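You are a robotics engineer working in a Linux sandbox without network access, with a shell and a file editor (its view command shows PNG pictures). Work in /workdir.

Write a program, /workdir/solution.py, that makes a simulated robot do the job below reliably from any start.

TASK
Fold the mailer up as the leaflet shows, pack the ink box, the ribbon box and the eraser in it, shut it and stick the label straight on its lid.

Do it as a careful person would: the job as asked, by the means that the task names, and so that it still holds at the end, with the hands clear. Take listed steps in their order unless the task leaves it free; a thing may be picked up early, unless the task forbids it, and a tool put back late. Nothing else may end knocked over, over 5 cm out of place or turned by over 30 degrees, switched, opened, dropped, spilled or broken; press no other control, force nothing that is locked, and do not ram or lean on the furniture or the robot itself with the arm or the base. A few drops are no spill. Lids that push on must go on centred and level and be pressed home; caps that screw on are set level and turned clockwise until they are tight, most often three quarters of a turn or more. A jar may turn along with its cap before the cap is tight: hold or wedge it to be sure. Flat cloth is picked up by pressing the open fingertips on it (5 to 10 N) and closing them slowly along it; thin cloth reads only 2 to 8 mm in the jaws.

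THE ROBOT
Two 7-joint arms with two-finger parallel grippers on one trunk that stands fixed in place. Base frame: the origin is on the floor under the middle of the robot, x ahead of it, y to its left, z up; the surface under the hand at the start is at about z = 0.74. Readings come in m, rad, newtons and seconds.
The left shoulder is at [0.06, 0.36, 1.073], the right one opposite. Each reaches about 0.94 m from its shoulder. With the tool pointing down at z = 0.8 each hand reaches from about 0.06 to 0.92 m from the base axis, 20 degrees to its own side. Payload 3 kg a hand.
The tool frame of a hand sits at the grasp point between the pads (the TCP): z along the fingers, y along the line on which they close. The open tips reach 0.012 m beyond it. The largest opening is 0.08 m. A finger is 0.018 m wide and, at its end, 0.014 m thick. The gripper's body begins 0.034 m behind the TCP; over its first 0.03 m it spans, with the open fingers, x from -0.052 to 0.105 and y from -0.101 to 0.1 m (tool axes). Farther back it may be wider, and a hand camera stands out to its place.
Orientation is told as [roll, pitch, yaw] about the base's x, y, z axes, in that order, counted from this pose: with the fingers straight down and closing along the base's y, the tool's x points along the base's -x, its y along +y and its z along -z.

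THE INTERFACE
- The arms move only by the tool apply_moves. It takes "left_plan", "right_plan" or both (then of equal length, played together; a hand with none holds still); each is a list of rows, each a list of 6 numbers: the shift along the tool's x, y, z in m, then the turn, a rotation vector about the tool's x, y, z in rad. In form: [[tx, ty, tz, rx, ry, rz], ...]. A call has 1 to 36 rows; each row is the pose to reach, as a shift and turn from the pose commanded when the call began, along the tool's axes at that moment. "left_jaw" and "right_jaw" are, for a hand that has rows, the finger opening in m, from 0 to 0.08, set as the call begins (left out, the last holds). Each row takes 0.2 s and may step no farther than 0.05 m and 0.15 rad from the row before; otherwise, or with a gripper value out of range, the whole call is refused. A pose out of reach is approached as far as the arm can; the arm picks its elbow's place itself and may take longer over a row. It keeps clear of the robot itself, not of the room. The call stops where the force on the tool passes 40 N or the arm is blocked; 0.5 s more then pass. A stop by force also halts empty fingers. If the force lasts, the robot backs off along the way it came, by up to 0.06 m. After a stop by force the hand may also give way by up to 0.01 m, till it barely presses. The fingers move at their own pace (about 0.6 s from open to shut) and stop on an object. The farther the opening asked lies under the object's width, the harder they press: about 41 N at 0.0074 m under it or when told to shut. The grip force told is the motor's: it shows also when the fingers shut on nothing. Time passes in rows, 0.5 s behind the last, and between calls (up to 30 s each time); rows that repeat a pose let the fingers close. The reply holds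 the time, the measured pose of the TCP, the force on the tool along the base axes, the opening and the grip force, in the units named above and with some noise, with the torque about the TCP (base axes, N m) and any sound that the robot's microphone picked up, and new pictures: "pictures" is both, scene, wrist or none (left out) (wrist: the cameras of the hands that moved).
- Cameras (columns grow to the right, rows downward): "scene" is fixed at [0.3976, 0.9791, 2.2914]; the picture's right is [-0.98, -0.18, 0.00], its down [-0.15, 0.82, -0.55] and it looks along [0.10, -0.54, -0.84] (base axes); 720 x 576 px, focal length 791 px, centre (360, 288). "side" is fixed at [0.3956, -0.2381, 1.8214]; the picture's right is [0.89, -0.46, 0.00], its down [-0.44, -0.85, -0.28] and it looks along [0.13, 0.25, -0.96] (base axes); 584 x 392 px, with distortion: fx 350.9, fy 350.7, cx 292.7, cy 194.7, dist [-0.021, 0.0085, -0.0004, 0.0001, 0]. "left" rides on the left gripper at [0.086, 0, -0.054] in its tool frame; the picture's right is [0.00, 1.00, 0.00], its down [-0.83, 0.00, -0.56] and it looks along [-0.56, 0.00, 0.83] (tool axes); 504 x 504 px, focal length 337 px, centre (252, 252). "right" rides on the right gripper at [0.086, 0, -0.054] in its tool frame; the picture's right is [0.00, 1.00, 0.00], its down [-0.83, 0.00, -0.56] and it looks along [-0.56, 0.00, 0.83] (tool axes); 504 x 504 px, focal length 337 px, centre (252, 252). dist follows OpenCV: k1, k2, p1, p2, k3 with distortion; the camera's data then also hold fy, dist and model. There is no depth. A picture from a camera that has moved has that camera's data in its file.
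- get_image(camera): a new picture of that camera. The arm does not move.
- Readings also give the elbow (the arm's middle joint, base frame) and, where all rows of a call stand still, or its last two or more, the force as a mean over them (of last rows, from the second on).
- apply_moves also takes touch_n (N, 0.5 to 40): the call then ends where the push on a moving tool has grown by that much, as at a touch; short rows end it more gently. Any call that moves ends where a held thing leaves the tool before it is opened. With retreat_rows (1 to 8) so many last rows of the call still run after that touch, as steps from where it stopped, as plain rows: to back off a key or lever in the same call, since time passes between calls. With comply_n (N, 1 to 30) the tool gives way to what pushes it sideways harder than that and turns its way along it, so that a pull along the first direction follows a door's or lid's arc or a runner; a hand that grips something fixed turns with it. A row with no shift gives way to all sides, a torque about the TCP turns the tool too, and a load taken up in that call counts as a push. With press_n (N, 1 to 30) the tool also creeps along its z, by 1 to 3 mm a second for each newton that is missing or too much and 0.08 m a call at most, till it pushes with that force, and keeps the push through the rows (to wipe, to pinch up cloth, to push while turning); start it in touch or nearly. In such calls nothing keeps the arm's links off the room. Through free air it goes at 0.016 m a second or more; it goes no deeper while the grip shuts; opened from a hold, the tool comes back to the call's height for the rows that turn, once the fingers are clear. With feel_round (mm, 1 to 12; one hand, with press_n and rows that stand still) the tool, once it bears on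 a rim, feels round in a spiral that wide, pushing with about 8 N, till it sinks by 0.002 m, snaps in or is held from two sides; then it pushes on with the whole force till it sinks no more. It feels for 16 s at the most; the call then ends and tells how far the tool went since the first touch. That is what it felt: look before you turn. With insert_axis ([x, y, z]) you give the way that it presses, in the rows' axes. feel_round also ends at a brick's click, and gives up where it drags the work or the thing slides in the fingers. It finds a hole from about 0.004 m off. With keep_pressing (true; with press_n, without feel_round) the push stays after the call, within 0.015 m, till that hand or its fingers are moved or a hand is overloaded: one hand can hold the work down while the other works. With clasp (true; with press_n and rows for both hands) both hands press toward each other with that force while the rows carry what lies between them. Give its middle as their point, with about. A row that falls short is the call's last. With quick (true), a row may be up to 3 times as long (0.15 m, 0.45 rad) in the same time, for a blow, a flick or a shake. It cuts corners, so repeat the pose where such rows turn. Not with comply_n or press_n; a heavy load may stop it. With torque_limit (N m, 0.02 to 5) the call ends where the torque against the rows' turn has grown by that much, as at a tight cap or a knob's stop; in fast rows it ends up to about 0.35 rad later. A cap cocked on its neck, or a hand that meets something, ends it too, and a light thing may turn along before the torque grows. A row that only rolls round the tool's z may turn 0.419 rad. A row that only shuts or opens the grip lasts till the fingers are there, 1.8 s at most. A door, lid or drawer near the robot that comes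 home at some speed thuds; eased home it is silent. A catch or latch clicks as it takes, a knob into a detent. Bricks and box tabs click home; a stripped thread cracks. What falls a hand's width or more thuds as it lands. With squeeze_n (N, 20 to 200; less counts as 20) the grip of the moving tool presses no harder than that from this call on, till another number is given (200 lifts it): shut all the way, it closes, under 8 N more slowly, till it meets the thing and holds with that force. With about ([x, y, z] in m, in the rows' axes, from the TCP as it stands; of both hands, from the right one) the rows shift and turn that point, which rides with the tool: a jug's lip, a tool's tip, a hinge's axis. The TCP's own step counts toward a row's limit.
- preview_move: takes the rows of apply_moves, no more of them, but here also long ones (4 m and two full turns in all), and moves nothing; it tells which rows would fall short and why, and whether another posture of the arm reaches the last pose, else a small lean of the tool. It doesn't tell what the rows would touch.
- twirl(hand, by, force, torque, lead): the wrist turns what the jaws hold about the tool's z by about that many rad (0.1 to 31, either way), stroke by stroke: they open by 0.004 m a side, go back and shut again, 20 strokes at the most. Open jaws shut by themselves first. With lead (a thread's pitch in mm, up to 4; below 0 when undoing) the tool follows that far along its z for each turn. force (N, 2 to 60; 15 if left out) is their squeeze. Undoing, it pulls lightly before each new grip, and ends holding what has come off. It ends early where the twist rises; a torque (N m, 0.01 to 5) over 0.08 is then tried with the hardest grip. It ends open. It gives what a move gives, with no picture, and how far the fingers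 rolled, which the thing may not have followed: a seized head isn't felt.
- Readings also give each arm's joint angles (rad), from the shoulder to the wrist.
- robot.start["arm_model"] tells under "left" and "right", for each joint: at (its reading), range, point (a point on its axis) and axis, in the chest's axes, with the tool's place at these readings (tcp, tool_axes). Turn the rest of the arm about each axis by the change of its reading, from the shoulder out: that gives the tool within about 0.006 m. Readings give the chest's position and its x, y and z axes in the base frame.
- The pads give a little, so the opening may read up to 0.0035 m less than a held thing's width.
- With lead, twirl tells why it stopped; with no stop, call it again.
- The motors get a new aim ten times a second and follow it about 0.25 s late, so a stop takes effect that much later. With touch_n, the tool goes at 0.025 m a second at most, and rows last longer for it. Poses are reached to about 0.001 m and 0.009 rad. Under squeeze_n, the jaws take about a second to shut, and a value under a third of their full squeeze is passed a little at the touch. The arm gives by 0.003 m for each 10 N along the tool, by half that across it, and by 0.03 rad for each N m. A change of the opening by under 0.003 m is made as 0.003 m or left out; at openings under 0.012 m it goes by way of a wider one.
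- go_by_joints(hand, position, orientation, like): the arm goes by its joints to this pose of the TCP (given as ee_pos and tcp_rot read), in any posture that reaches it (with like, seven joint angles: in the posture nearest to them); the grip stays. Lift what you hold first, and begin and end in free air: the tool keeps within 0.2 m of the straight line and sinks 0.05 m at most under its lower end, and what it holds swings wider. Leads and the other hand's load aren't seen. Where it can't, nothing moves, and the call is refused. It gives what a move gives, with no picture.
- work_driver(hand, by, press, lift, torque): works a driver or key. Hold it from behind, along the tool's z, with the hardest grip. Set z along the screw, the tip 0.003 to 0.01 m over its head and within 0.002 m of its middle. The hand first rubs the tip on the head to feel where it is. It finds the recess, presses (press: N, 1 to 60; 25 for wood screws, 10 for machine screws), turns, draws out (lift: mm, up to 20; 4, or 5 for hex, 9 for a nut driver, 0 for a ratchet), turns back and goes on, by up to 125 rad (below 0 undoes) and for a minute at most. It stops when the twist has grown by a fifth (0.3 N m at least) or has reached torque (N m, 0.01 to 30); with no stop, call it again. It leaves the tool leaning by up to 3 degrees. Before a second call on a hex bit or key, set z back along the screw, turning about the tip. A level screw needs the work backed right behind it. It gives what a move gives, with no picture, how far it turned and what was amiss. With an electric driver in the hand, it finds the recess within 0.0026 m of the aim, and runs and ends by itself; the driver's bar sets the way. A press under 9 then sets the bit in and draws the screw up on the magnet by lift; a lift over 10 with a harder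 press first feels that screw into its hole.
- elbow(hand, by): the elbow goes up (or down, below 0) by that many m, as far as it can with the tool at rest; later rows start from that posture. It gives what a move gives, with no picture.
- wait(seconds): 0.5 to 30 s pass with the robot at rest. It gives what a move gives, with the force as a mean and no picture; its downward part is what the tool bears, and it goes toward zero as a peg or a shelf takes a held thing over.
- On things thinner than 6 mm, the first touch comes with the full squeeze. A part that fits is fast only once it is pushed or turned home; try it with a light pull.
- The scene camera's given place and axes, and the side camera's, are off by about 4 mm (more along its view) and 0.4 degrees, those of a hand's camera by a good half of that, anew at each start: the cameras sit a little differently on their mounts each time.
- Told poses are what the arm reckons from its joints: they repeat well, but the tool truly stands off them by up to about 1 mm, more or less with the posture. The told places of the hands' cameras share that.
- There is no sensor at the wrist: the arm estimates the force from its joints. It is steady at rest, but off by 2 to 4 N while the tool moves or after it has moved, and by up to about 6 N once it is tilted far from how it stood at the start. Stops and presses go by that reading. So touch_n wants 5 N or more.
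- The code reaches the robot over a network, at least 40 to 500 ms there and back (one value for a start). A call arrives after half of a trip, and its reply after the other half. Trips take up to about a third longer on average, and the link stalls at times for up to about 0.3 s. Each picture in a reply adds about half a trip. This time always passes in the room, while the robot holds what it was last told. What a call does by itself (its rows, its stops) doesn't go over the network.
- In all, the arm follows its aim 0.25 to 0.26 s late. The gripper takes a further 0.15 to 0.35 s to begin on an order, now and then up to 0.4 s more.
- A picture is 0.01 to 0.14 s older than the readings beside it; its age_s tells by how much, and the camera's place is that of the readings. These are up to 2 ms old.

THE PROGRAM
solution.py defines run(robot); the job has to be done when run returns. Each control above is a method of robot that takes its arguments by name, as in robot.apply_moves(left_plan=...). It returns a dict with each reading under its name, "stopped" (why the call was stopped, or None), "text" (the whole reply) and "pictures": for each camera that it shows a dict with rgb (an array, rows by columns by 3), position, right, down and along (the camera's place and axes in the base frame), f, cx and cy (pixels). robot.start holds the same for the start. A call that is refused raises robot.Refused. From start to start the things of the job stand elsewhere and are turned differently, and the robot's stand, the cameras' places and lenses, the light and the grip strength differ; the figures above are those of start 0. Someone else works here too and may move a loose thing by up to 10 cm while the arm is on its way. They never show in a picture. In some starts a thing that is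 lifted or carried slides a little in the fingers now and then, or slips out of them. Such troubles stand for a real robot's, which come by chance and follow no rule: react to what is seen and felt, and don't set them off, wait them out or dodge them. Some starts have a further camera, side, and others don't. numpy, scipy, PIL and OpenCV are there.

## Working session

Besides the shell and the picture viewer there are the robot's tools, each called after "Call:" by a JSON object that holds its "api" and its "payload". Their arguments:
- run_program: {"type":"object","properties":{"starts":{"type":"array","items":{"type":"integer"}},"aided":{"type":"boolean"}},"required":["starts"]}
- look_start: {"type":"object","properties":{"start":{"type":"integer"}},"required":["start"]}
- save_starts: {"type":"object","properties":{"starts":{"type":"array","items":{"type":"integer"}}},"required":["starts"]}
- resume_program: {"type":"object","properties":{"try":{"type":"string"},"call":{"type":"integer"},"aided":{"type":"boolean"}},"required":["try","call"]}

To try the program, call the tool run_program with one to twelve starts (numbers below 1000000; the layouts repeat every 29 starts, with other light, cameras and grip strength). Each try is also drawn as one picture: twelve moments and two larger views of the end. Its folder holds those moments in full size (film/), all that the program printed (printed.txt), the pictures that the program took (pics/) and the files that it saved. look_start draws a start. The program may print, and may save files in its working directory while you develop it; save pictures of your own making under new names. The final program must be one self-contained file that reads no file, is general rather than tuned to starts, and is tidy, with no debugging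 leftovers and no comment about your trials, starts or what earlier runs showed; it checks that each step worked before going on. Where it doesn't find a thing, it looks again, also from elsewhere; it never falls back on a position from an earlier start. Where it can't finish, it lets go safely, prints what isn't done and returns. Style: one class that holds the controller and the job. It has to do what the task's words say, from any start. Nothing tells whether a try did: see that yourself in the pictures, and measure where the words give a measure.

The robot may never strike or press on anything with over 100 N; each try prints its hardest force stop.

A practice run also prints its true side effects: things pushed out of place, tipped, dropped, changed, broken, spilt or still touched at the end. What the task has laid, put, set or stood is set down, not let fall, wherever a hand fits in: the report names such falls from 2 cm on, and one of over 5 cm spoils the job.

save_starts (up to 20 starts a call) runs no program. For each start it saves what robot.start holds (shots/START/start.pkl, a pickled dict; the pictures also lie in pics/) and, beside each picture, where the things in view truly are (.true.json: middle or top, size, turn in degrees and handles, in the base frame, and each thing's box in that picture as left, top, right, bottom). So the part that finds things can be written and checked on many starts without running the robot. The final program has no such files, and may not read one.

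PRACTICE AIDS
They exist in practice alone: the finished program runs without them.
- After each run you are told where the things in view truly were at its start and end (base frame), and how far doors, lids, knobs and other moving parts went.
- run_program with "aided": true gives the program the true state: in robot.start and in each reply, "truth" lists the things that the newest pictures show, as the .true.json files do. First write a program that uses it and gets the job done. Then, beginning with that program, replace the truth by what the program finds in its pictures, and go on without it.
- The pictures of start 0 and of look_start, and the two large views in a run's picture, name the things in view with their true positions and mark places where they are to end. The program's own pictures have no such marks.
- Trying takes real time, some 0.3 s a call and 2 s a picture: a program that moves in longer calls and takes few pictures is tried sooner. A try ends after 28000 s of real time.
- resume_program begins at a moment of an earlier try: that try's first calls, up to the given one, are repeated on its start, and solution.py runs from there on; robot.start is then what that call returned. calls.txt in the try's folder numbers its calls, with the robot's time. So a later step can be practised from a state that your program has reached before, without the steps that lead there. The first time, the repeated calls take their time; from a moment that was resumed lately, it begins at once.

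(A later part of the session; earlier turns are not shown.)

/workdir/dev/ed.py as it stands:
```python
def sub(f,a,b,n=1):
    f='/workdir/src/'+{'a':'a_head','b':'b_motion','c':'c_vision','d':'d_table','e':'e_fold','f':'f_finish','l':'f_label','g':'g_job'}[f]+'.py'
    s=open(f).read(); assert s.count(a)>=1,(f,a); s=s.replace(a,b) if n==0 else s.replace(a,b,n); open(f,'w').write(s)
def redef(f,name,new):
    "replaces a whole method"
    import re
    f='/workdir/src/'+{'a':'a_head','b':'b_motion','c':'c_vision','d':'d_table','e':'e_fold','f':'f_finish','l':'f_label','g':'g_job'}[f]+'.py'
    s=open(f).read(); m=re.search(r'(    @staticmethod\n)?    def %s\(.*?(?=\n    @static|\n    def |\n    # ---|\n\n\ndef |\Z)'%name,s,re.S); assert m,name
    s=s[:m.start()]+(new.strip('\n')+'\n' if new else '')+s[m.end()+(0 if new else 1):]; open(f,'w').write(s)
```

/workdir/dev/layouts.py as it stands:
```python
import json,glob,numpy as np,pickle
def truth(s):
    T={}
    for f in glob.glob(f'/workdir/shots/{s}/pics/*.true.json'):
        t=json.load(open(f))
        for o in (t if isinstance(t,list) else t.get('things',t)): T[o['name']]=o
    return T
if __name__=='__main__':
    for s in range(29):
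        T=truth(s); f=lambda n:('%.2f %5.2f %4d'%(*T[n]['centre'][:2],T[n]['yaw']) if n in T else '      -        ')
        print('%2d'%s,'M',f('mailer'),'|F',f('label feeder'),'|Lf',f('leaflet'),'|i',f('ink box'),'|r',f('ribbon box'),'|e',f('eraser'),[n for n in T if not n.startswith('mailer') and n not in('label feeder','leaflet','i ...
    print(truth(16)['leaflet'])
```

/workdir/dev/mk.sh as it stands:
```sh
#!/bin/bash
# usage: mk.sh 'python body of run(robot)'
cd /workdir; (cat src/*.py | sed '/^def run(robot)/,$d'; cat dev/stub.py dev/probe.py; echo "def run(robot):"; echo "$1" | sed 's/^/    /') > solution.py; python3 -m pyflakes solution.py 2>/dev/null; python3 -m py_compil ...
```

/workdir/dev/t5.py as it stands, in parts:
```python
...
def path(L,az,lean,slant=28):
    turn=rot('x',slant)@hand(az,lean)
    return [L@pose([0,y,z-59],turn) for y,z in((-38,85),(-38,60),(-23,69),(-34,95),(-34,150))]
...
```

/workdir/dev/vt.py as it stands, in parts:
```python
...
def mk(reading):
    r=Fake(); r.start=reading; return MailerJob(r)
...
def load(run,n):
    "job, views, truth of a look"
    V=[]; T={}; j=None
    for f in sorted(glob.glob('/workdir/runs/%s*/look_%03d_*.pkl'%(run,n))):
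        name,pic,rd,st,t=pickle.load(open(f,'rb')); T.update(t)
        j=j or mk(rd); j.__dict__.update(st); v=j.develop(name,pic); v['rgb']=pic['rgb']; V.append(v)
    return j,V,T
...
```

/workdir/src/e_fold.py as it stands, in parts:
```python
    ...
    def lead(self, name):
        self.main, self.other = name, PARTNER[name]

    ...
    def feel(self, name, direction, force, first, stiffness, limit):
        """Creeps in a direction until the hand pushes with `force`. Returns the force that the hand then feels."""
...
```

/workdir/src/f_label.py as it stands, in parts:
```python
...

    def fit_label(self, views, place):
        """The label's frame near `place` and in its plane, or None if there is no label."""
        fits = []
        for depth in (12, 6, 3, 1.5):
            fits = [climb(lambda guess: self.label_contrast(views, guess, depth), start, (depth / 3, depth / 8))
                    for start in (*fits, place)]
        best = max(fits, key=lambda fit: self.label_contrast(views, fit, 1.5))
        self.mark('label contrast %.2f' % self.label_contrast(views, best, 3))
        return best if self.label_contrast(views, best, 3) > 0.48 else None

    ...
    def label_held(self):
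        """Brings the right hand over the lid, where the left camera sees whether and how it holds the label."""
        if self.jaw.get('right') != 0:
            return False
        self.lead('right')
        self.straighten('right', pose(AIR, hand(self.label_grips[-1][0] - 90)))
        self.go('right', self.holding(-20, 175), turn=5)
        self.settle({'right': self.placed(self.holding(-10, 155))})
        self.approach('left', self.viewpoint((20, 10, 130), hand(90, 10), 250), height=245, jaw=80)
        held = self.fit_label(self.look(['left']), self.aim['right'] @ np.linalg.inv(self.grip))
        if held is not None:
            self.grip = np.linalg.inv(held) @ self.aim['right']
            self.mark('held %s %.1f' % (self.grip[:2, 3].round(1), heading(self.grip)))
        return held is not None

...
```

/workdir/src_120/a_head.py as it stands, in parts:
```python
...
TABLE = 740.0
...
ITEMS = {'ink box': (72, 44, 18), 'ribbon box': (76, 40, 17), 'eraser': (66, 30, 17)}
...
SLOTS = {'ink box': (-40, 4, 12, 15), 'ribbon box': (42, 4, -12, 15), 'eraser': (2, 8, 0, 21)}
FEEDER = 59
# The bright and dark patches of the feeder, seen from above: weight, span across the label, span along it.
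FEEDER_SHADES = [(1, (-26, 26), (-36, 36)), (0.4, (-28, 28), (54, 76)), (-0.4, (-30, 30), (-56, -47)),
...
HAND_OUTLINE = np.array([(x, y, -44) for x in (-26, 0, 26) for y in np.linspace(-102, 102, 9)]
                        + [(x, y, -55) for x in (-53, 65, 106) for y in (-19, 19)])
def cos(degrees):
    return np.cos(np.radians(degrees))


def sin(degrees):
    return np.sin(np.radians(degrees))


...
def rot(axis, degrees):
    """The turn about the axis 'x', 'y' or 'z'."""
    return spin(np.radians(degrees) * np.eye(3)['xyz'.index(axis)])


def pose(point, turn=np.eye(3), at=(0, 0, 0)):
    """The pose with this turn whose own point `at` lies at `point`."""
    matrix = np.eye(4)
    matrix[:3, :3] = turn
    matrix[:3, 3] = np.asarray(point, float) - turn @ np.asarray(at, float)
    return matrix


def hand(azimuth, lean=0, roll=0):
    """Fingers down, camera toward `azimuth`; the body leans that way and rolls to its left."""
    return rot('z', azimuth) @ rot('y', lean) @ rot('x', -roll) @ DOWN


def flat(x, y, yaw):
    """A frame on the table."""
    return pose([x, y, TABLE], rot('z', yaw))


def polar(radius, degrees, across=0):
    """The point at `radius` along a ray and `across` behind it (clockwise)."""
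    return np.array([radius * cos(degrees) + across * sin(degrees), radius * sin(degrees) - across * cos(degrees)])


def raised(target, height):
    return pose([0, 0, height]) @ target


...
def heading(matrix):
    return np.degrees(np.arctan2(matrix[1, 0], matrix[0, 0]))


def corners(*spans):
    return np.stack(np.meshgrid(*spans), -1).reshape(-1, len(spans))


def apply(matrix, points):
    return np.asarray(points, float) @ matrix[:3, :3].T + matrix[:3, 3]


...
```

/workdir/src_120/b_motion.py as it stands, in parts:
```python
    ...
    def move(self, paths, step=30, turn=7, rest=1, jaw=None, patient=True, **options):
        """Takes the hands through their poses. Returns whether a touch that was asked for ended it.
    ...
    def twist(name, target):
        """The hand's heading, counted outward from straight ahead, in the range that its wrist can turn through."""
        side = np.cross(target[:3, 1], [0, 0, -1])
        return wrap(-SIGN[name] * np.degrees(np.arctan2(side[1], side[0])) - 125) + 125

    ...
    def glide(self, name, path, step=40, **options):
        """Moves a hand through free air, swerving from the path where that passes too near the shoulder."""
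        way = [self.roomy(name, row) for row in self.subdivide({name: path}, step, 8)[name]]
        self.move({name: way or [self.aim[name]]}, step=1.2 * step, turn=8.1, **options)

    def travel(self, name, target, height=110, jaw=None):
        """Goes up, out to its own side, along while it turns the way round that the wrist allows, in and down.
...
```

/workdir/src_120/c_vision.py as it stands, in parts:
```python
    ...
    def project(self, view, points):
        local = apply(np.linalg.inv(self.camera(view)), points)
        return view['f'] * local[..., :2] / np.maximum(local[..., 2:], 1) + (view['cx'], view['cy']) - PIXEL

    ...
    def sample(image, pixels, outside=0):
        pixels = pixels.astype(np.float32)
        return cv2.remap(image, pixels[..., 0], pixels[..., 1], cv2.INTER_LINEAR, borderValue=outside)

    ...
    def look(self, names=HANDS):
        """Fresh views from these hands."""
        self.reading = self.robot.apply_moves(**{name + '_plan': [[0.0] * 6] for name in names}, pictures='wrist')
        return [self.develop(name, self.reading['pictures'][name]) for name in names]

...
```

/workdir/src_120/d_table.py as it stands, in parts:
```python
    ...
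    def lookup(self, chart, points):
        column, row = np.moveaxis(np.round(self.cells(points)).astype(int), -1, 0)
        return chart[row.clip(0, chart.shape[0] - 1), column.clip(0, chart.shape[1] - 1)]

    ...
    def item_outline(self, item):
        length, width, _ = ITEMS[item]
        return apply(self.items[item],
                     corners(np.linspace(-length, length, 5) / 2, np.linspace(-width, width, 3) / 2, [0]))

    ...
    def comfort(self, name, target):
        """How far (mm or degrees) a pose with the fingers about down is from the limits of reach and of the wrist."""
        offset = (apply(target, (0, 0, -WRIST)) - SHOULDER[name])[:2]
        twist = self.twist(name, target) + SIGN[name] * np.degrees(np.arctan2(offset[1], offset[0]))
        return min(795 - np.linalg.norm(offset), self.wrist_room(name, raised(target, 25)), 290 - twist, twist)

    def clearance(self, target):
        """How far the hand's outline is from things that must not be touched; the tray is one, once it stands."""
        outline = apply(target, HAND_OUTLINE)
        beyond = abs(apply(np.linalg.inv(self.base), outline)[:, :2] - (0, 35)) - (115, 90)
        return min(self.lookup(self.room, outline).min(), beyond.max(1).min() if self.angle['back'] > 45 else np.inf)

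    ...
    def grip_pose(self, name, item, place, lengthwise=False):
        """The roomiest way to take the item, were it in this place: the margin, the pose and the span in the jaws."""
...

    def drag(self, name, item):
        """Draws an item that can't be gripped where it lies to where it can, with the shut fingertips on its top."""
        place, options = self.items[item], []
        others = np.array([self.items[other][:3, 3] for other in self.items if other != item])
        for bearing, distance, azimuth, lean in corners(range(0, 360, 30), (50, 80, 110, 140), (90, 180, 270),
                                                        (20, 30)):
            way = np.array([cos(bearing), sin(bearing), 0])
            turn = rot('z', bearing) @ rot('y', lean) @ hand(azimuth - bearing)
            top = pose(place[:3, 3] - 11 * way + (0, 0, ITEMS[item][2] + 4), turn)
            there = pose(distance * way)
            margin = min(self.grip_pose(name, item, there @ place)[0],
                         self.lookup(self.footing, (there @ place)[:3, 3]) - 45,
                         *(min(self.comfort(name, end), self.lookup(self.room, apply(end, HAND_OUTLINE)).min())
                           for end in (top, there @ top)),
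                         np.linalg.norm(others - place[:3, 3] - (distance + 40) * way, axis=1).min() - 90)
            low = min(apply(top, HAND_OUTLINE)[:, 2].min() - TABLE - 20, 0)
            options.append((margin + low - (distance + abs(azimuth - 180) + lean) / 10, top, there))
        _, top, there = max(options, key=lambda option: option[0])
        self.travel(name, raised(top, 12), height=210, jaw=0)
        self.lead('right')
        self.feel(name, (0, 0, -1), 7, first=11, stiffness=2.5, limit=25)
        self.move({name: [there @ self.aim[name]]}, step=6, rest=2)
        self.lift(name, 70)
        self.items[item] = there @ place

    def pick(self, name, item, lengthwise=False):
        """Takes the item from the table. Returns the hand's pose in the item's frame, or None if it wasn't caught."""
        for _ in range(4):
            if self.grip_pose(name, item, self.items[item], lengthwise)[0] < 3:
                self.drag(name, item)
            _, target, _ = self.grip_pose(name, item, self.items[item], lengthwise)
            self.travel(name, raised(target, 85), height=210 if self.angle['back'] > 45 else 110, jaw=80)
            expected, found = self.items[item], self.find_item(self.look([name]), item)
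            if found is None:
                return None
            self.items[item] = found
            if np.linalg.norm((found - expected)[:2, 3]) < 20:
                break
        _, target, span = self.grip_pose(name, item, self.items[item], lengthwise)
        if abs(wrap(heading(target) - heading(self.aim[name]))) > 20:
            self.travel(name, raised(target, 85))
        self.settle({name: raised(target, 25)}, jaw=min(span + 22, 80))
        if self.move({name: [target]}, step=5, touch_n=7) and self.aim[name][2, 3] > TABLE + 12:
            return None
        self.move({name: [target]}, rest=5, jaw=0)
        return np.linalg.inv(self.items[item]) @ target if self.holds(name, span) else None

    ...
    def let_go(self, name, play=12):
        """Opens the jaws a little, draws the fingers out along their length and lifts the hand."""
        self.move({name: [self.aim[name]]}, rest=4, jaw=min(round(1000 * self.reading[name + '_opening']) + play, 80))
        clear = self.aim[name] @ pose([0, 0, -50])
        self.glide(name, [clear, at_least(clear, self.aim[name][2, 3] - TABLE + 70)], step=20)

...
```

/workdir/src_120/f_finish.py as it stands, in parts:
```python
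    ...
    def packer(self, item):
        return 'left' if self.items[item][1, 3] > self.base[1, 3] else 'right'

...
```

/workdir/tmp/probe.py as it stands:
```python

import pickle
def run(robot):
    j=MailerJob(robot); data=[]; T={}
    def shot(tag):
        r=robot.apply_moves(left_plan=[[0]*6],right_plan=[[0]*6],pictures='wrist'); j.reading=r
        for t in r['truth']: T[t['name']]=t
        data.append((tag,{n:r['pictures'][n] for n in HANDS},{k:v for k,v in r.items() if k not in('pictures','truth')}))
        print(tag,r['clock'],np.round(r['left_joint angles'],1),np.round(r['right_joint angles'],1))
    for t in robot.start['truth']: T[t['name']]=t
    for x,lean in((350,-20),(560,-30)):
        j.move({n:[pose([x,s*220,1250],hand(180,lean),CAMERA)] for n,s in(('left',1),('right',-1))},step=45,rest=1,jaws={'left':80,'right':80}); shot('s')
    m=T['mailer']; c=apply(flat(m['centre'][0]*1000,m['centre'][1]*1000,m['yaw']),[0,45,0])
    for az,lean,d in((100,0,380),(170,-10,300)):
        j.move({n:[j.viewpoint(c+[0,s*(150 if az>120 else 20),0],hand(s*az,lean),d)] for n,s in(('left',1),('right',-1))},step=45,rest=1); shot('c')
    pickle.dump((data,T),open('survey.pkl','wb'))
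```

```bash
cd /workdir/dev; cat > /tmp/e.py <<'E'
from ed import *
sub('l','def fit_label(self, views, place):','def fit_label(self, views, place, least=0.48):')
sub('l','best, 3) > 0.48 else None','best, 3) > least else None')
sub('l','''        held = self.fit_label(self.look(['left']), self.aim['right'] @ np.linalg.inv(self.grip))
''','''        view, place = self.look(['left'])[0], self.aim['right'] @ np.linalg.inv(self.grip)
        far_end = self.project(view, apply(place, corners(range(-20, 21, 4), range(16, 29, 3), [0])))
        hides_lid = self.sample(view['card'], far_end[None]).mean() < 0.7
        held = self.fit_label([view], place, least=0.2) if hides_lid else None
''')
E
PYTHONPATH=. python3 /tmp/e.py; cd ..; sed 's/ [A-Za-z]*=[-0-9]*//g; s/ M([^)]*)//' runs/128_start140/log.txt | awk -F'[][]' '$2>=414 && $2<=530' | grep -v "travel\.\|overview" | cut -c1-150; grep -n "def feel" -A22 src/e_fold.py | cut -d- -f2- | cut -c1-130
```

```text
[419] 929s feel.nudge R(358.9,-161.9,23.6) F(0,-2,13) o0.0 q0.3,-0.3,0.6
[420] 930s pick.drag R(354.8,-152.9,24.5) F(-1,1,3) o0.0 q0.3,-0.3,0.6 STOP stopped in row 4 (right hand): the force on the tool passed its limit at 4
[421] 933s pick.drag R(328.7,-105.0,24.3) F(0,1,2) o0.0 q0.4,-0.3,0.7 MOVED eraser [45. 28.  0.] 3 STOP stopped in row 13 (right hand): the force on t
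[422] 936s recover.let_go R(328.7,-103.9,26.4) F(2,0,5) o19.5 q0.4,-0.3,0.7
[423] 938s let_go.glide R(316.8,-83.9,93.8) F(-1,1,-1) o20.1 q0.4,-0.1,0.9
[428] 946s locate.look R(0.0,-6.9,209.7) F(-1,1,-1) o79.9 q0.3,0.2,1.1
[443] 976s feel.nudge R(320.6,-109.7,21.4) F(0,-0,2) o0.0 q0.1,0.3,0.4
[444] 977s feel.nudge R(320.4,-109.7,19.9) F(2,1,3) o0.0 q0.1,0.3,0.4
[445] 979s feel.nudge R(320.4,-109.7,19.7) F(3,-0,7) o0.0 q0.1,0.3,0.4
[446] 980s pick.drag R(320.8,-105.7,19.9) F(-1,1,16) o2.6 q0.1,0.3,0.4 STOP stopped in row 3 (right hand): the force on the tool passed its limit at 4
[447] 981s pick.drag R(320.9,-101.3,20.1) F(-2,1,-1) o0.0 q0.1,0.3,0.4 STOP stopped in row 3 (right hand): the force on the tool passed its limit at 4
[448] 983s recover.let_go R(320.9,-101.4,20.2) F(-2,1,-1) o20.1 q0.1,0.3,0.4
[449] 985s let_go.glide R(321.4,-84.7,90.2) F(-1,-0,-2) o20.1 q0.0,0.2,0.7
[453] 992s locate.look R(-0.1,-6.6,209.8) F(-0,0,0) o79.9 q0.3,0.2,1.1
[468] 1022s feel.nudge R(320.2,-108.6,20.4) F(-0,-2,0) o0.0 q0.1,0.3,0.4
[469] 1024s feel.nudge R(319.9,-108.3,19.8) F(0,-2,6) o0.0 q0.1,0.3,0.4
[470] 1026s pick.drag R(320.5,-88.6,20.2) F(-1,-2,3) o10.2 q0.0,0.3,0.4 STOP stopped in row 5 (right hand): the force on the tool passed its limit at 
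[471] 1029s pick.drag R(322.6,-29.4,17.4) F(1,-2,-1) o0.0 q-0.0,0.2,0.5
[472] 1030s drag.lift R(322.7,-29.5,19.9) F(1,-1,-3) o0.0 q-0.0,0.2,0.5
[473] 1032s lift.settle R(322.4,-30.5,87.3) F(-3,0,-1) o0.0 q-0.0,0.1,0.7
[477] 1040s pick.look R(321.8,-20.4,90.9) F(-1,0,-0) o79.9 q0.1,0.1,0.3
[480] 1050s feel.nudge R(317.2,-103.3,22.4) F(-1,0,1) o0.0 q0.4,0.1,0.4
[481] 1051s feel.nudge R(317.3,-103.2,20.4) F(-2,-1,4) o0.0 q0.4,0.1,0.4
[482] 1053s feel.nudge R(317.3,-103.1,20.1) F(-1,-3,9) o0.0 q0.4,0.1,0.4
[483] 1056s pick.drag R(319.0,-53.5,18.2) F(-0,-2,-1) o0.0 q0.3,0.0,0.5 MOVED eraser [16.  0.  0.] -1
[484] 1056s drag.lift R(319.2,-53.8,21.2) F(-0,-1,-1) o0.0 q0.3,0.0,0.5
[485] 1058s lift.settle R(319.1,-53.4,88.4) F(-0,-0,-1) o0.0 q0.4,0.2,0.7
[488] 1065s pick.look R(320.0,-38.2,90.9) F(-0,-0,-2) o79.9 q0.2,0.1,0.3
[491] 1074s feel.nudge R(317.7,-87.3,22.2) F(-1,1,-0) o0.0 q0.4,0.1,0.4
[492] 1076s feel.nudge R(317.4,-87.3,20.0) F(-1,-0,5) o0.0 q0.4,0.1,0.4
[493] 1078s feel.nudge R(317.4,-87.3,20.0) F(-1,-0,5) o0.0 q0.4,0.1,0.4
[494] 1079s feel.nudge R(317.4,-87.3,19.8) F(-1,-1,9) o0.0 q0.4,0.1,0.4
[495] 1081s pick.drag R(318.5,-60.8,20.1) F(2,-2,0) o0.0 q0.3,0.0,0.5 MOVED eraser [22.  0.  0.] 0 STOP stopped in row 7 (right hand): the force on th
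[496] 1082s pick.drag R(318.5,-54.9,20.2) F(0,-1,1) o0.0 q0.3,0.0,0.5 STOP stopped in row 4 (right hand): the force on the tool passed its limit at 40
[497] 1084s recover.let_go R(318.2,-54.6,20.2) F(0,-2,4) o14.2 q0.3,0.0,0.5 STOP stopped in row 1 (right hand): the force on the tool passed its limit
[498] 1085s recover.let_go R(318.2,-54.6,20.3) F(-1,1,-0) o20.1 q0.3,0.0,0.5
[499] 1087s let_go.glide R(319.3,-37.9,90.1) F(-1,1,-3) o20.1 q0.4,0.1,0.7
[504] 1095s locate.look R(-0.1,-7.0,209.8) F(-1,2,-1) o79.9 q0.3,0.2,1.1
[520] 1122s pick.look R(323.2,-37.2,91.1) F(-0,0,1) o79.9 q-0.1,-0.0,0.3
[521] 1124s pick.settle R(320.5,-51.6,30.9) F(1,1,-0) o51.8 q-0.0,0.0,-0.0
[522] 1126s pack.pick R(320.3,-52.2,6.0) F(1,0,-0) o51.8 q-0.0,0.0,-0.1
[523] 1128s pack.pick R(320.0,-52.0,6.2) F(-2,1,0) o28.1 q0.0,0.0,-0.1
[524] 1131s carry.glide R(250.4,-0.4,32.1) F(-1,1,-2) o28.1 q-0.2,0.4,0.1 MOVED eraser [47. 73. 26.] -70
[525] 1134s pack.carry R(1.9,7.2,52.0) F(-0,1,-0) o28.1 q-0.2,0.3,0.4 MOVED eraser [ -1. 249.  19.] 0
[526] 1137s attempt.pack R(2.0,7.1,21.9) F(1,-1,-0) o28.1 q-0.2,0.3,0.4 MOVED eraser [  0.   0. -30.] 0
[527] 1139s pack.let_go R(2.0,7.1,21.9) F(1,-1,0) o36.0 q-0.2,0.3,0.4
[528] 1141s let_go.glide R(2.3,7.0,91.5) F(1,0,-2) o36.0 q-0.3,0.2,0.5
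46:    def feel(self, name, direction, force, first, stiffness, limit):
        """Creeps in a direction until the hand pushes with `force`. Returns the force that the hand then feels."""
        before, gone, step = self.force(name), 0, first
        while gone <= limit:
            self.nudge(name, step * np.array(direction), step=1.5, rest=3)
            gone += step
            felt = self.force(name) - before
            push = -felt @ direction
            if push > 0.8 * force:
                return felt
            step = (force - push) / stiffness if push > 2 else np.clip(force / stiffness, 2, 4)
        raise RuntimeError('nothing was felt where the card should be')

    def hold_down(self, name, force):
        """Presses the card below the fingertips onto the table and stays."""
        x, y, z = self.feel(name, (0, 0, -1), force, first=8, stiffness=2, limit=25)
        self.nudge(name, (x / 5, y / 5, (z - force) / 2 - np.hypot(x, y) / 4), step=3, rest=2)

    def hold_flap(self, name, lean=3):
        """Holds the blank down by the flat side flap on the hand's own side."""
        sign = 1 if name == self.main else -1
        self.approach(name, pose([178 * sign, 0, 10], hand(90 - 90 * sign, lean)), jaw=70)
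        self.hold_down(name, 21)
```

```bash
cd /workdir
sed -n 205,239p src/d_table.py; sed -n 297,345p src/d_table.py; grep -n "def pack(" -A30 src/f_finish.py | cut -d- -f2- ; grep -n "def locate" -A16 src/*.py | cut -d- -f3-; grep -l "pick.drag" runs/1[12][0-9]_*/log.txt | cut -d/ -f2 | tr '\n' ' '
```

```text
        count, pins = self.pins(route)
        if not count:
            raise RuntimeError('no room to take hold of the blank')
        outside = {name: pose(corner * 9) @ pin for name, (pin, corner) in pins.items()}
        for name in HANDS:
            self.travel(name, self.base @ raised(outside[name], 90), jaw=0)
        expected = self.base
        if self.fit(self.look(), calibrate=True) < 0.5 or np.linalg.norm((self.base - expected)[:2, 3]) > 15:
            return
        self.settle({name: self.base @ raised(outside[name], 6) for name in HANDS})
        self.move({name: [self.base @ outside[name]] for name in HANDS}, step=1)
        self.move({name: [self.base @ pin] for name, (pin, _) in pins.items()}, step=4)
        frames = [flat(*place) for place in route[1:count]]
        self.move({name: [frame @ pin for frame in frames] for name, (pin, _) in pins.items()}, step=12, turn=3, rest=2)
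        self.move({name: [frames[-1] @ outside[name], frames[-1] @ raised(outside[name], 10)]
                   for name in HANDS}, step=6)

    # ---------------------------------------------------------------- the items

    def grip_pose(self, name, item, place, lengthwise=False):
        """The roomiest way to take the item, were it in this place: the margin, the pose and the span in the jaws."""
        length, width, _ = ITEMS[item]
        others = [self.item_outline(other) for other in self.items if other != item]
        options = []
        for azimuth in (0, 180, 90, 270)[:4 if lengthwise and length < 70 else 2]:
            span = length if azimuth % 180 else width
            for shift in (0, 12)[:1 if azimuth % 180 else 2]:
                target = place @ pose([0, 0, 6], hand(azimuth), (-shift, 0, 0))
                fingers = apply(target, corners((-9, 9), np.array([-1, 1]) * (min(span + 22, 80) / 2 + 14), [0]))
                gap = min(np.linalg.norm((fingers[:, None] - other)[..., :2], axis=2).min() for other in others)
                margin = min(self.clearance(target), self.comfort(name, target), gap - 8, 20)
                options.append((margin - shift / 3 - 6 * (span == length) - abs(self.twist(name, target) - 150) / 60,
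                                margin, target, span))
        return max(options, key=lambda option: option[0])[1:]

        """Sets an item down where nothing will pass."""
        name = self.packer(item)
        self.withdraw(PARTNER[name])
        grip = self.pick(name, item, lengthwise=True)
        if grip is not None:
            here = self.aim[name]
            spots = GRID[::2, ::2].reshape(-1, 3)
            radius = np.linalg.norm(spots[:, :2] - SHOULDER[name][:2], axis=1)
            cost = np.linalg.norm(spots[:, :2] - here[:2, 3], axis=1) + 2 * np.maximum(abs(radius - 500) - 130, 0)
            cost += 40 * np.maximum(60 - self.lookup(swept, spots), 0)
            cost += 40 * np.maximum(65 - self.lookup(self.footing, spots), 0)
            for other in self.items.keys() - {item}:
                cost += 40 * np.maximum(105 - np.linalg.norm(spots[:, :2] - self.items[other][:2, 3], axis=1), 0)
            outline = apply(here, HAND_OUTLINE) - here[:3, 3]
            cost += 20 * np.maximum(20 - self.lookup(self.room, spots[:, None] + outline).min(1), 0)
            ways = np.linspace(here[:3, 3], spots, 10)[1:, :, None]
            blocked = self.lookup(self.room, ways + outline).min((0, 2)) < 0
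            best = (cost + 150 * blocked).argmin()
            there = pose([*spots[best, :2], here[2, 3]], here[:3, :3])
            lift = 90 if blocked[best] else 26
            self.glide(name, [raised(here, lift), raised(there, lift), raised(there, 8)], step=20)
            self.move({name: [raised(there, 0.5)]}, step=3, touch_n=6)
            self.items[item] = there @ np.linalg.inv(grip)
        self.let_go(name)

    def make_room(self):
        """Clears the items away and brings the blank to the place for folding."""
        goal = None
        for _ in range(10):
            self.persist(self.survey)
            wanted = self.work_place()
            if goal is None or abs(wanted - goal).max() > 30:
                goal = wanted
            arrived = abs(self.base[:2, 3] - goal[:2]).max() < 10 and abs(wrap(heading(self.base) - goal[2])) < 3
            route = self.route(goal)
            swept = self.swept(route)
            margin = 0 if arrived else 12
            crowding = [item for item in ITEMS if self.lookup(swept, self.item_outline(item)).min() < margin]
            if arrived and not crowding:
                return
            for item in crowding:
                self.attempt(lambda: self.park(item, swept))
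            if not crowding:
                self.attempt(lambda: self.slide_blank(route))
        raise RuntimeError('the blank could not be brought to a clear place')

67:    def pack(self, item):
        """Lays the item on the tray's floor: the boxes at its ends, the eraser between them."""
        self.lead('right')
        name, inside = self.packer(item), self.in_tray(item)
        x, y, roll, height = SLOTS[item]
        self.withdraw(PARTNER[name])
        grip = self.regrip(name, item) if inside else self.pick(name, item)
        if grip is None:
            raise RuntimeError(f'the {item} was not caught')

        def over(across, rise):
            return pose([across, y, height + rise], hand(-90, 0, roll), (np.linalg.inv(grip)[0, 3], 0, 0))

        side, clear = SIGN[name], 80 - height + abs(roll) / 4
        if inside:
            self.go(name, raised(self.local(self.aim[name]), 22), over(0.7 * x, 28), step=8)
        else:
            self.carry(name, [over(190 * side, 28), over(150 * side, clear), over(0.7 * x, clear),
                              over(0.7 * x, clear - 1), over(0.7 * x, 30)])
        if not self.holds(name, ITEMS[item][1]):
            raise RuntimeError(f'the {item} has slipped out')
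        self.go(name, over(0.8 * x, 12), over(x, 4), over(x, 0), step=4, touch_n=7)
        self.let_go(name, 8)

    @staticmethod
    def on_lid(x, inside, along, turn, at=(0, 0, 0)):
        """A pose by the upright lid: `inside` in front of it and `along` above its hinge."""
        return pose([x, 52 - inside, 58.3 + along], turn, at)

    def pinch_wing(self, side, behind):
        """Sweeps a wing forward from `behind` the upright lid and pinches it flat against the lid."""
src/f_finish.py:16:    def locate(self, item):
        """Looks into the tray for the item; where it isn't there, looks for it all over the table."""
        name = self.packer(item)
        self.withdraw(PARTNER[name])
        self.travel(name, self.base @ self.viewpoint((0, 10, 0), hand(-90, -20), 310), height=210, jaw=80)
        views = self.look([name])
        self.fit(views, ['lid'])
        for shift in (0, 90, -90, None):
            found = self.find_item(views, item)
            if found is not None:
                self.items[item] = found
                self.mark('%s at %s %.0f' % (item, (np.linalg.inv(self.base) @ found)[:2, 3].round(), heading(np.linalg.inv(self.base) @ found)))
                return
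            if shift is not None:
                views = self.overview(shift)
        raise RuntimeError(f'the {item} was not found')

111_start19 111_start23 111_start24 113_start31 113_start36 113_start51 113_start53 115_start33 115_start34 116_start36 116_start55 117_start52 121_start120 128_start138 128_start140 128_start147 128_start171 128_start179 
```

```bash
cd /workdir; grep -n "def comfort\|def clearance\|def packer\|def lookup" -A9 src/*.py | cut -d- -f3- | grep -v '^$' | cut -c1-130 | head -48; for r in $(grep -l "pick.drag" runs/1[12][0-9]_*/log.txt); do echo -n "$(echo $r | cut -d/ -f2): "; grep "pick.drag" $r | sed 's/ [A-Za-z]*=[-0-9]*//g; s/ M([^)]*)//; s/ F(.*q[-0-9.,]*//; s/STOP.*/S/; s/ pick.drag//; s/\] [0-9]*s/]/; s/\.[0-9]//g' | tr '\n' ';' | cut -c1-250; echo; done; grep -n "def find_item" -A34 src/*.py | cut -d- -f3- | cut -c1-130
```

```text
src/d_table.py:8:    def lookup(self, chart, points):
        column, row = np.moveaxis(np.round(self.cells(points)).astype(int), -1, 0)
        return chart[row.clip(0, chart.shape[0] - 1), column.clip(0, chart.shape[1] - 1)]
    @staticmethod
    def distances(mask):
        """The distance of each cell from the mask, negative inside it."""
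        mask = np.uint8(mask)
        return CELL * (cv2.distanceTransform(1 - mask, cv2.DIST_L2, 5) - cv2.distanceTransform(mask, cv2.DIST_L2, 5))
src/d_table.py:158:    def comfort(self, name, target):
        """How far (mm or degrees) a pose with the fingers about down is from the limits of reach and of the wrist."""
        offset = (apply(target, (0, 0, -WRIST)) - SHOULDER[name])[:2]
        twist = self.twist(name, target) + SIGN[name] * np.degrees(np.arctan2(offset[1], offset[0]))
        return min(795 - np.linalg.norm(offset), self.wrist_room(name, raised(target, 25)), 290 - twist, twist)
src/d_table.py:164:    def clearance(self, target):
        """How far the hand's outline is from things that must not be touched; the tray is one, once it stands."""
        outline = apply(target, HAND_OUTLINE)
        beyond = abs(apply(np.linalg.inv(self.base), outline)[:, :2] - (0, 35)) - (115, 90)
        return min(self.lookup(self.room, outline).min(), beyond.max(1).min() if self.angle['back'] > 45 else np.inf)
    def pins(self, route):
        """Fingertip poses in two opposite corners between ear and side flap, and how many places of the route
        they can take the blank through."""
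        frames = [flat(*place) for place in route]
src/f_finish.py:64:    def packer(self, item):
        return 'left' if self.items[item][1, 3] > self.base[1, 3] else 'right'
    def pack(self, item):
        """Lays the item on the tray's floor: the boxes at its ends, the eraser between them."""
        self.lead('right')
        name, inside = self.packer(item), self.in_tray(item)
        x, y, roll, height = SLOTS[item]
        self.withdraw(PARTNER[name])
        grip = self.regrip(name, item) if inside else self.pick(name, item)
111_start19: [421] R(451,6,21) MOVED eraser [ 1. 32.  1.] 1;

111_start23: [413] R(320,-50,22) MOVED eraser [-18.  29.   3.] 1;

111_start24: [424] L(-193,197,22) MOVED ribbon box [26. 42.  0.] 0;

113_start31: [18] R(-281,-167,24)  S;[19] R(-280,-115,16) ;[28] R(-279,-150,21)  S;[29] R(-264,-122,18) ;[38] R(-281,-113,22)  MOVED eraser [-16.  30.   3.] 0;

113_start36: [18] L(-252,-41,21)  MOVED ink box [50.  0.  0.] 0;[39] R(296,16,21)  MOVED eraser [ 0. 36.  0.] -1;

113_start51: [19] L(-350,-61,21)  MOVED ink box [48.  0.  0.] 0;[398] R(299,-166,22) S;[399] R(286,-142,22) MOVED eraser [22. 13.  0.] 0 S;[423] R(268,-102,21) MOVED eraser [34. 20.  0.] -1;

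113_start53: [52] L(-296,56,21)  MOVED ink box [48. -1.  0.] 0;[446] R(301,-52,22) MOVED eraser [22. 11.  0.] 5;[455] R(292,-30,21) MOVED eraser [43. 24.  0.] 3;[467] R(318,-58,19) MOVED eraser [24.  0.  0.] 0 S;[468] R(319,-49,19) S;

115_start33: [89] R(-52,-169,21)  MOVED eraser [ 0. 73.  0.] -2;

115_start34: [428] L(-124,257,21) MOVED ink box [50.  0.  0.] 0;

116_start36: [19] L(-254,-41,21)  MOVED ink box [48.  0.  0.] 0;[39] R(342,24,22)  S;[40] R(298,17,21)  MOVED eraser [ 0. 34.  0.] 0;

116_start55: [443] L(-233,56,23) MOVED ink box [56. 95.  0.] 0;

117_start52: [410] R(336,-52,22) MOVED eraser [-12.  21.   0.] 2 S;[411] R(318,-63,21);

121_start120: [66] R(-163,-171,21)  MOVED eraser [ 0. 18.  0.] -2 S;[67] R(-154,-147,21)  MOVED eraser [ 1. 25.  0.] 1;

128_start138: [19] L(-349,-63,21)  MOVED ink box [48.  1.  0.] 0;[439] R(263,-109,20);[449] R(297,-162,22) S;[450] R(261,-98,21) MOVED eraser [64. 36. -2.] 0;

128_start140: [420] R(354,-152,24) S;[421] R(328,-105,24) MOVED eraser [45. 28.  0.] 3 S;[446] R(320,-105,19) S;[447] R(320,-101,20) S;[470] R(320,-88,20) S;[471] R(322,-29,17);[483] R(319,-53,18) MOVED eraser [16.  0.  0.] -1;[495] R(318,-60,20) MOVED eraser [22.

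128_start147: [20] R(-277,-117,20) ;[29] R(-277,-116,20) ;[39] R(-278,-107,22)  MOVED eraser [-20.  31.   0.] -3 S;[40] R(-278,-107,22) ;

128_start171: [399] L(-177,159,21) MOVED ribbon box [44. 26.  0.] 0;

128_start179: [403] L(-234,140,21) MOVED ribbon box [26. 42.  0.] 0;

src/c_vision.py:169:    def find_item(self, views, item):
        """The item's frame, from the outline of its colour in the view that shows it best, or None."""
        length, width, height = ITEMS[item]
        block = corners((-length / 2, length / 2), (-width / 2, width / 2), (0, height))
        directions = np.array([cos(np.arange(0, 360, 10)), sin(np.arange(0, 360, 10))])
        best, found = 0.45, None
        for view in views:
            warm, pink = np.moveaxis(view['tint'], 2, 0)
            colour = {'ink box': warm < -0.07, 'ribbon box': (warm > 0.15) & (pink < -0.12),
                      'eraser': (warm > 0.03) & (pink > 0.09)}[item]
            colour = cv2.morphologyEx((colour & (view['light'] > 30)) * view['clear'], cv2.MORPH_OPEN,
                                      np.ones((3, 3), np.uint8))
            pale = (view['light'] > 1.45 * view['level']) & (view['card'] < 0.5)
            mask = cv2.morphologyEx((colour | pale) & view['clear'], cv2.MORPH_OPEN, np.ones((3, 3), np.uint8))
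            count, labels = cv2.connectedComponents(cv2.morphologyEx(mask, cv2.MORPH_CLOSE, np.ones((5, 5), np.uint8)))
            votes = np.bincount(labels[colour > 0], minlength=count)[1:]
            for label in [1 + index for index in np.argsort(-votes)[:3] if votes[index] > 80]:
                pixels = np.argwhere(labels == label)[:, ::-1]
                centre = self.ground(view, pixels.mean(0), height)
                if not 100 < centre[0] < 1000 or abs(centre[1]) > 700:
                    continue
                reach = pixels @ directions
                trusted = self.sample(view['clear'], (pixels[reach.argmax(0)] + 3 * directions.T)[None])[0]

                def errors(guess):
                    shown = self.project(view, apply(flat(*guess[:3]), block))
                    return np.r_[((shown @ directions).max(0) - reach.max(0) + guess[3]) * (0.05 + trusted), guess[3]]

                fits = [least_squares(errors, [*centre[:2], yaw, 0], loss='soft_l1') for yaw in (0, 60, 120)]
                place = flat(*min(fits, key=lambda result: result.cost).x[:3])
                model, seen = np.zeros_like(mask), np.zeros_like(mask)
                self.paint(model, self.project(view, apply(place, block)))
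                self.paint(seen, pixels)
                score = (model & seen).sum() / (model | seen).sum() * trusted.mean()
                if score > best:
```

```bash
cd /workdir; cat > dev/n8.py <<'E'
import sys,re,os; sys.path.insert(0,'/workdir/dev')
exec(open('/workdir/dev/vt.py').read())
import layouts
S0=pickle.load(open('/workdir/shots/16/start.pkl','rb'))
for r,n in [('111_start19',421),('111_start23',413),('113_start31',18),('113_start36',39),('113_start51',398),('113_start53',446),('115_start33',89),('117_start52',410),('121_start120',66),('128_start138',439),('128_start140',420),('128_start147',20)]:
    k=max(m for m in [int(f.split('_')[-1][:-4]) for f in glob.glob('/workdir/runs/%s/state_*.pkl'%r)] if m<n)
    j=mk(S0); j.__dict__.update(pickle.load(open('/workdir/runs/%s/state_%d.pkl'%(r,k),'rb')))
    item='eraser'; name=j.packer(item); place=j.items[item]; t=layouts.truth(int(r.split('start')[1])%29)['eraser']
    others=np.array([j.items[o][:3,3] for o in j.items if o!=item])
    o='%s %d (%d,%d) %d err %s m%d'%(r,k,*place[:2,3],heading(place),(place[:2,3]-1e3*np.array(t['centre'][:2])).round(),j.grip_pose(name,item,place)[0])
    for az in (0,90,180,270):
        for lean in (20,30):
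            g=place@pose([0,0,8],hand(az,-lean)); best=(-99,)
            m0=min(j.comfort(name,g),j.clearance(g))
            if m0<0: continue
            for b,d in corners(range(0,360,30),(50,80,110,140)):
                way=np.array([cos(b),sin(b),0]); there=pose(d*way)
                m=min(j.grip_pose(name,item,there@place)[0],j.lookup(j.footing,(there@place)[:3,3])-45,m0,j.comfort(name,there@g),j.clearance(there@g),np.linalg.norm(others-place[:3,3]-(d+40)*way,axis=1).min()-90)
                best=max(best,(m-d/10,m,b,d))
            o+=' | %d/%d: %d,%d b%d d%d'%(az,lean,m0,*best[1:])
    print(o)
E
python3 dev/n8.py
```

```text
111_start19 414 (514,-452) 42 err [1. 2.] m-5 | 90/20: 25,20 b210 d50 | 90/30: 21,20 b210 d50 | 270/20: 20,20 b210 d50 | 270/30: 30,20 b210 d50
111_start23 405 (439,-186) 58 err [5. 2.] m-5 | 90/20: 25,20 b240 d50 | 90/30: 25,20 b240 d50 | 270/20: 15,15 b300 d50 | 270/30: 30,20 b270 d50Traceback (most recent call last):
  File "/workdir/dev/n8.py", line 8, in <module>
    item='eraser'; name=j.packer(item); place=j.items[item]; t=layouts.truth(int(r.split('start')[1])%29)['eraser']
                        ~~~~~~~~^^^^^^
  File "<string>", line 1349, in packer
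KeyError: 'eraser'
```

```bash
cd /workdir; python3 - <<'E'
s=open('dev/n8.py').read()
s=s.replace("    item='eraser';","""    if 'eraser' not in j.items or j.room is None:
        k=min(m for m in [int(f.split('_')[-1][:-4]) for f in glob.glob('/workdir/runs/%s/state_*.pkl'%r)] if m>n); S=pickle.load(open('/workdir/runs/%s/state_%d.pkl'%(r,k),'rb')); j.__dict__.update(S)
        T=layouts.truth(int(r.split('start')[1])%29); j.items={i:flat(*1e3*np.array(T[i]['centre'][:2]),T[i]['yaw']) for i in ITEMS}
    item='eraser';""")
open('dev/n8.py','w').write(s)
E
python3 dev/n8.py
```

```text
111_start19 414 (514,-452) 42 err [1. 2.] m-5 | 90/20: 25,20 b210 d50 | 90/30: 21,20 b210 d50 | 270/20: 20,20 b210 d50 | 270/30: 30,20 b210 d50
111_start23 405 (439,-186) 58 err [5. 2.] m-5 | 90/20: 25,20 b240 d50 | 90/30: 25,20 b240 d50 | 270/20: 15,15 b300 d50 | 270/30: 30,20 b270 d50
113_start31 67 (308,-220) -180 err [0. 0.] m-5 | 90/20: 10,10 b120 d50 | 90/30: 10,10 b120 d50
113_start36 63 (325,-270) 105 err [0. 0.] m-1 | 0/20: 4,4 b90 d50 | 0/30: 10,10 b90 d50 | 90/20: 30,20 b90 d80 | 90/30: 25,20 b90 d80 | 180/20: 12,12 b90 d50 | 180/30: 27,20 b60 d50
113_start51 391 (287,-266) 29 err [0. 1.] m-22 | 90/30: 3,3 b60 d50 | 180/20: 24,20 b60 d80 | 180/30: 24,20 b60 d80
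113_start53 440 (239,-308) 72 err [1. 3.] m-81 | 90/30: 7,7 b30 d110
115_start33 82 (308,-276) 160 err [-32. -29.] m-17 | 0/20: 7,7 b90 d50 | 90/30: 5,5 b90 d50
117_start52 402 (436,-182) 59 err [1. 5.] m-5 | 90/20: 25,20 b270 d50 | 90/30: 20,20 b240 d50 | 270/20: 15,15 b270 d50 | 270/30: 30,20 b270 d50
121_start120 59 (310,-280) 152 err [-31. -33.] m-17 | 0/20: 10,10 b60 d50 | 0/30: 5,5 b90 d50
128_start138 432 (284,-263) 29 err [-3.  3.] m-23 | 90/30: 0,0 b60 d50 | 180/20: 20,20 b60 d80 | 180/30: 21,20 b60 d80
128_start140 413 (240,-309) 73 err [1. 3.] m-81 | 90/30: 8,8 b30 d110
128_start147 66 (308,-220) -180 err [0. 0.] m-10 | 90/20: 5,5 b120 d50 | 90/30: 5,5 b120 d50
```

```bash
cd /workdir; cp -r src src_128; cd dev; cat > /tmp/e.py <<'E'
from ed import *
redef('d','grip_pose','''    def grip_pose(self, name, item, place, anyhow=False):
        """The roomiest way to take the item, were it in this place: the margin, the pose and the span in the jaws.
        For packing it is taken upright by its width; `anyhow`, the eraser may be taken from any side and aslant."""
        length, width, _ = ITEMS[item]
        others = [self.item_outline(other) for other in self.items if other != item]
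        ways, options = [(azimuth, 0, shift) for azimuth in (0, 180) for shift in (0, 12)], []
        if anyhow and item == 'eraser':
            ways += [(azimuth, lean, 0) for azimuth in (0, 180, 90, 270) for lean in (0, 20, 30)]
        for azimuth, lean, shift in ways:
            span = length if azimuth % 180 else width
            target = place @ pose([0, 0, 6 + lean / 12], hand(azimuth, -lean), (-shift, 0, 0))
            fingers = apply(target, corners((-9, 9), np.array([-1, 1]) * (min(span + 22, 80) / 2 + 14), [0]))
            gap = min(np.linalg.norm((fingers[:, None] - other)[..., :2], axis=2).min() for other in others)
            margin = min(self.clearance(target), self.clearance(target @ pose([0, 0, -3 * lean])),
                         self.comfort(name, target), gap - 8, 20)
            cost = shift / 3 + lean / 2 + 6 * (span == length) + abs(self.twist(name, target) - 150) / 60
            options.append((margin - cost + 30 * (margin >= 3), margin, target, span))
        return max(options, key=lambda option: option[0])[1:]

    def leeway(self, name, item, start, bearing, distance):
        """The margin that a hand has as it shifts the item this way from the pose `start`, and then in taking it."""
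        place, there = self.items[item], pose([*polar(distance, bearing), 0])
        others = np.array([self.items[other][:2, 3] for other in self.items if other != item])
        return min(self.grip_pose(name, item, there @ place)[0], self.lookup(self.footing, (there @ place)[:3, 3]) - 45,
                   *(min(self.comfort(name, end), self.lookup(self.room, apply(end, HAND_OUTLINE)).min())
                     for end in (start, there @ start)),
                   np.linalg.norm(others - place[:2, 3] - polar(distance + 40, bearing), axis=1).min() - 90)
''')
redef('d','drag','''    def drag(self, name, item):
        """Draws an item that can't be gripped where it lies to where it can, with the shut fingertips on its top."""
        place, options = self.items[item], []
        for bearing, distance, azimuth, lean in corners(*SHIFTS, (90, 180, 270), (20, 30)):
            way = np.array([cos(bearing), sin(bearing), 0])
            turn = rot('z', bearing) @ rot('y', lean) @ hand(azimuth - bearing)
            top = pose(place[:3, 3] - 11 * way + (0, 0, ITEMS[item][2] + 4), turn)
            low = min(apply(top, HAND_OUTLINE)[:, 2].min() - TABLE - 20, 0)
            cost = (distance + abs(azimuth - 180) + lean) / 10 - low
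            options.append((self.leeway(name, item, top, bearing, distance) - cost, top, pose(distance * way)))
        _, top, there = max(options, key=lambda option: option[0])
        self.travel(name, raised(top, 12), height=210, jaw=0)
        self.lead('right')
        self.feel(name, (0, 0, -1), 7, first=11, stiffness=2.5, limit=25)
        self.move({name: [there @ self.aim[name]]}, step=6, rest=2)
        self.lift(name, 70)
        self.items[item] = there @ place

    def shift(self, name, item):
        """Takes an item as it can be taken and sets it down nearby, where it can be taken for packing."""
        grip, options = self.pick(name, item, anyhow=True), []
        if grip is not None:
            for bearing, distance in corners(*SHIFTS):
                there = pose([*polar(distance, bearing), 0]) @ self.aim[name]
                margin = min(self.grip_pose(name, item, there @ np.linalg.inv(grip))[0], self.clearance(there))
                options.append((margin + self.leeway(name, item, self.aim[name], bearing, distance) - distance / 10,
                                there))
            self.set_down(name, item, grip, max(options, key=lambda option: option[0])[1], 12)
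        self.let_go(name)

    def set_down(self, name, item, grip, there, lift):
        self.glide(name, [raised(self.aim[name], lift), raised(there, lift), raised(there, 8)], step=20)
        self.move({name: [raised(there, 0.5)]}, step=3, touch_n=6)
        self.items[item] = there @ np.linalg.inv(grip)
''')
sub('d','def pick(self, name, item, lengthwise=False):','def pick(self, name, item, anyhow=False):')
sub('d','''            if self.grip_pose(name, item, self.items[item], lengthwise)[0] < 3:
                self.drag(name, item)
            _, target, _ = self.grip_pose(name, item, self.items[item], lengthwise)
''','''            if self.grip_pose(name, item, self.items[item], anyhow=True)[0] < 3:
                self.drag(name, item)
            elif self.grip_pose(name, item, self.items[item], anyhow)[0] < 3:
                self.shift(name, item)
            _, target, _ = self.grip_pose(name, item, self.items[item], anyhow)
''')
sub('d','self.items[item], lengthwise)','self.items[item], anyhow)')
sub('d','self.pick(name, item, lengthwise=True)','self.pick(name, item, anyhow=True)')
sub('d','''            there = pose([*spots[best, :2], here[2, 3]], here[:3, :3])
            lift = 90 if blocked[best] else 26
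            self.glide(name, [raised(here, lift), raised(there, lift), raised(there, 8)], step=20)
            self.move({name: [raised(there, 0.5)]}, step=3, touch_n=6)
            self.items[item] = there @ np.linalg.inv(grip)
''','''            there = pose([*spots[best, :2], here[2, 3]], here[:3, :3])
            self.set_down(name, item, grip, there, 90 if blocked[best] else 26)
''')
sub('a','''FEEDER = 59
''','''# The bearings and distances by which an item that lies awkwardly may be shifted.
SHIFTS = range(0, 360, 30), (50, 80, 110, 140)
FEEDER = 59
''')
E
PYTHONPATH=. python3 /tmp/e.py; cd ..; grep -n lengthwise src/*.py; cat > dev/n8b.py <<'E'
s=open('/workdir/dev/n8.py').read()
s=s[:s.index("    for az in (0,90")]+'''    m,t,span=j.grip_pose(name,item,place,True); o+=' anyhow m%d span%d lean%d tw%d'%(m,span,np.degrees(np.arccos(-t[2,2])),j.twist(name,t))
    grip=np.linalg.inv(place)@t; op=[]
    for b,d in corners(*SHIFTS):
        there=pose([*polar(d,b),0])@t; mm=min(j.grip_pose(name,item,there@np.linalg.inv(grip))[0],j.clearance(there)); lw=j.leeway(name,item,t,b,d)
        op.append((mm+lw-d/10,mm,lw,b,d))
    print(o,np.round(max(op)))
'''
exec(s)
E
python3 dev/n8b.py
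```

```text
111_start19 414 (514,-452) 42 err [1. 2.] m-5 anyhow m20 span66 lean0 tw227 [ 35.  20.  20. 210.  50.]
111_start23 405 (439,-186) 58 err [5. 2.] m-5 anyhow m20 span66 lean0 tw211 [ 35.  20.  20. 270.  50.]
113_start31 67 (308,-220) -180 err [0. 0.] m-5 anyhow m10 span66 lean19 tw90 [ 22.  20.  10. 120.  80.]
113_start36 63 (325,-270) 105 err [0. 0.] m-1 anyhow m20 span30 lean30 tw75 [35. 20. 20. 60. 50.]
113_start51 391 (287,-266) 29 err [0. 1.] m-22 anyhow m20 span30 lean19 tw150 [32. 20. 20. 60. 80.]
113_start53 440 (239,-308) 72 err [1. 3.] m-81 anyhow m7 span66 lean29 tw197 [ 13.  20.   7.  30. 140.]
115_start33 82 (308,-276) 160 err [-32. -29.] m-17 anyhow m5 span66 lean29 tw109 [18. 18.  5. 60. 50.]
117_start52 402 (436,-182) 59 err [1. 5.] m-5 anyhow m20 span66 lean0 tw210 [ 35.  20.  20. 270.  50.]
121_start120 59 (310,-280) 152 err [-31. -33.] m-17 anyhow m-17 span30 lean0 tw207 [ -5.  18. -18.  60.  50.]
128_start138 432 (284,-263) 29 err [-3.  3.] m-23 anyhow m20 span30 lean19 tw150 [32. 20. 20. 60. 80.]
128_start140 413 (240,-309) 73 err [1. 3.] m-81 anyhow m8 span66 lean29 tw196 [ 15.  20.   9.  60. 140.]
128_start147 66 (308,-220) -180 err [0. 0.] m-10 anyhow m5 span66 lean19 tw90 [ 17.  20.   5. 120.  80.]
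```

```bash
cd /workdir; dev/mk.sh 'dev(robot,["work()"])'
```

```text
(no output)
```

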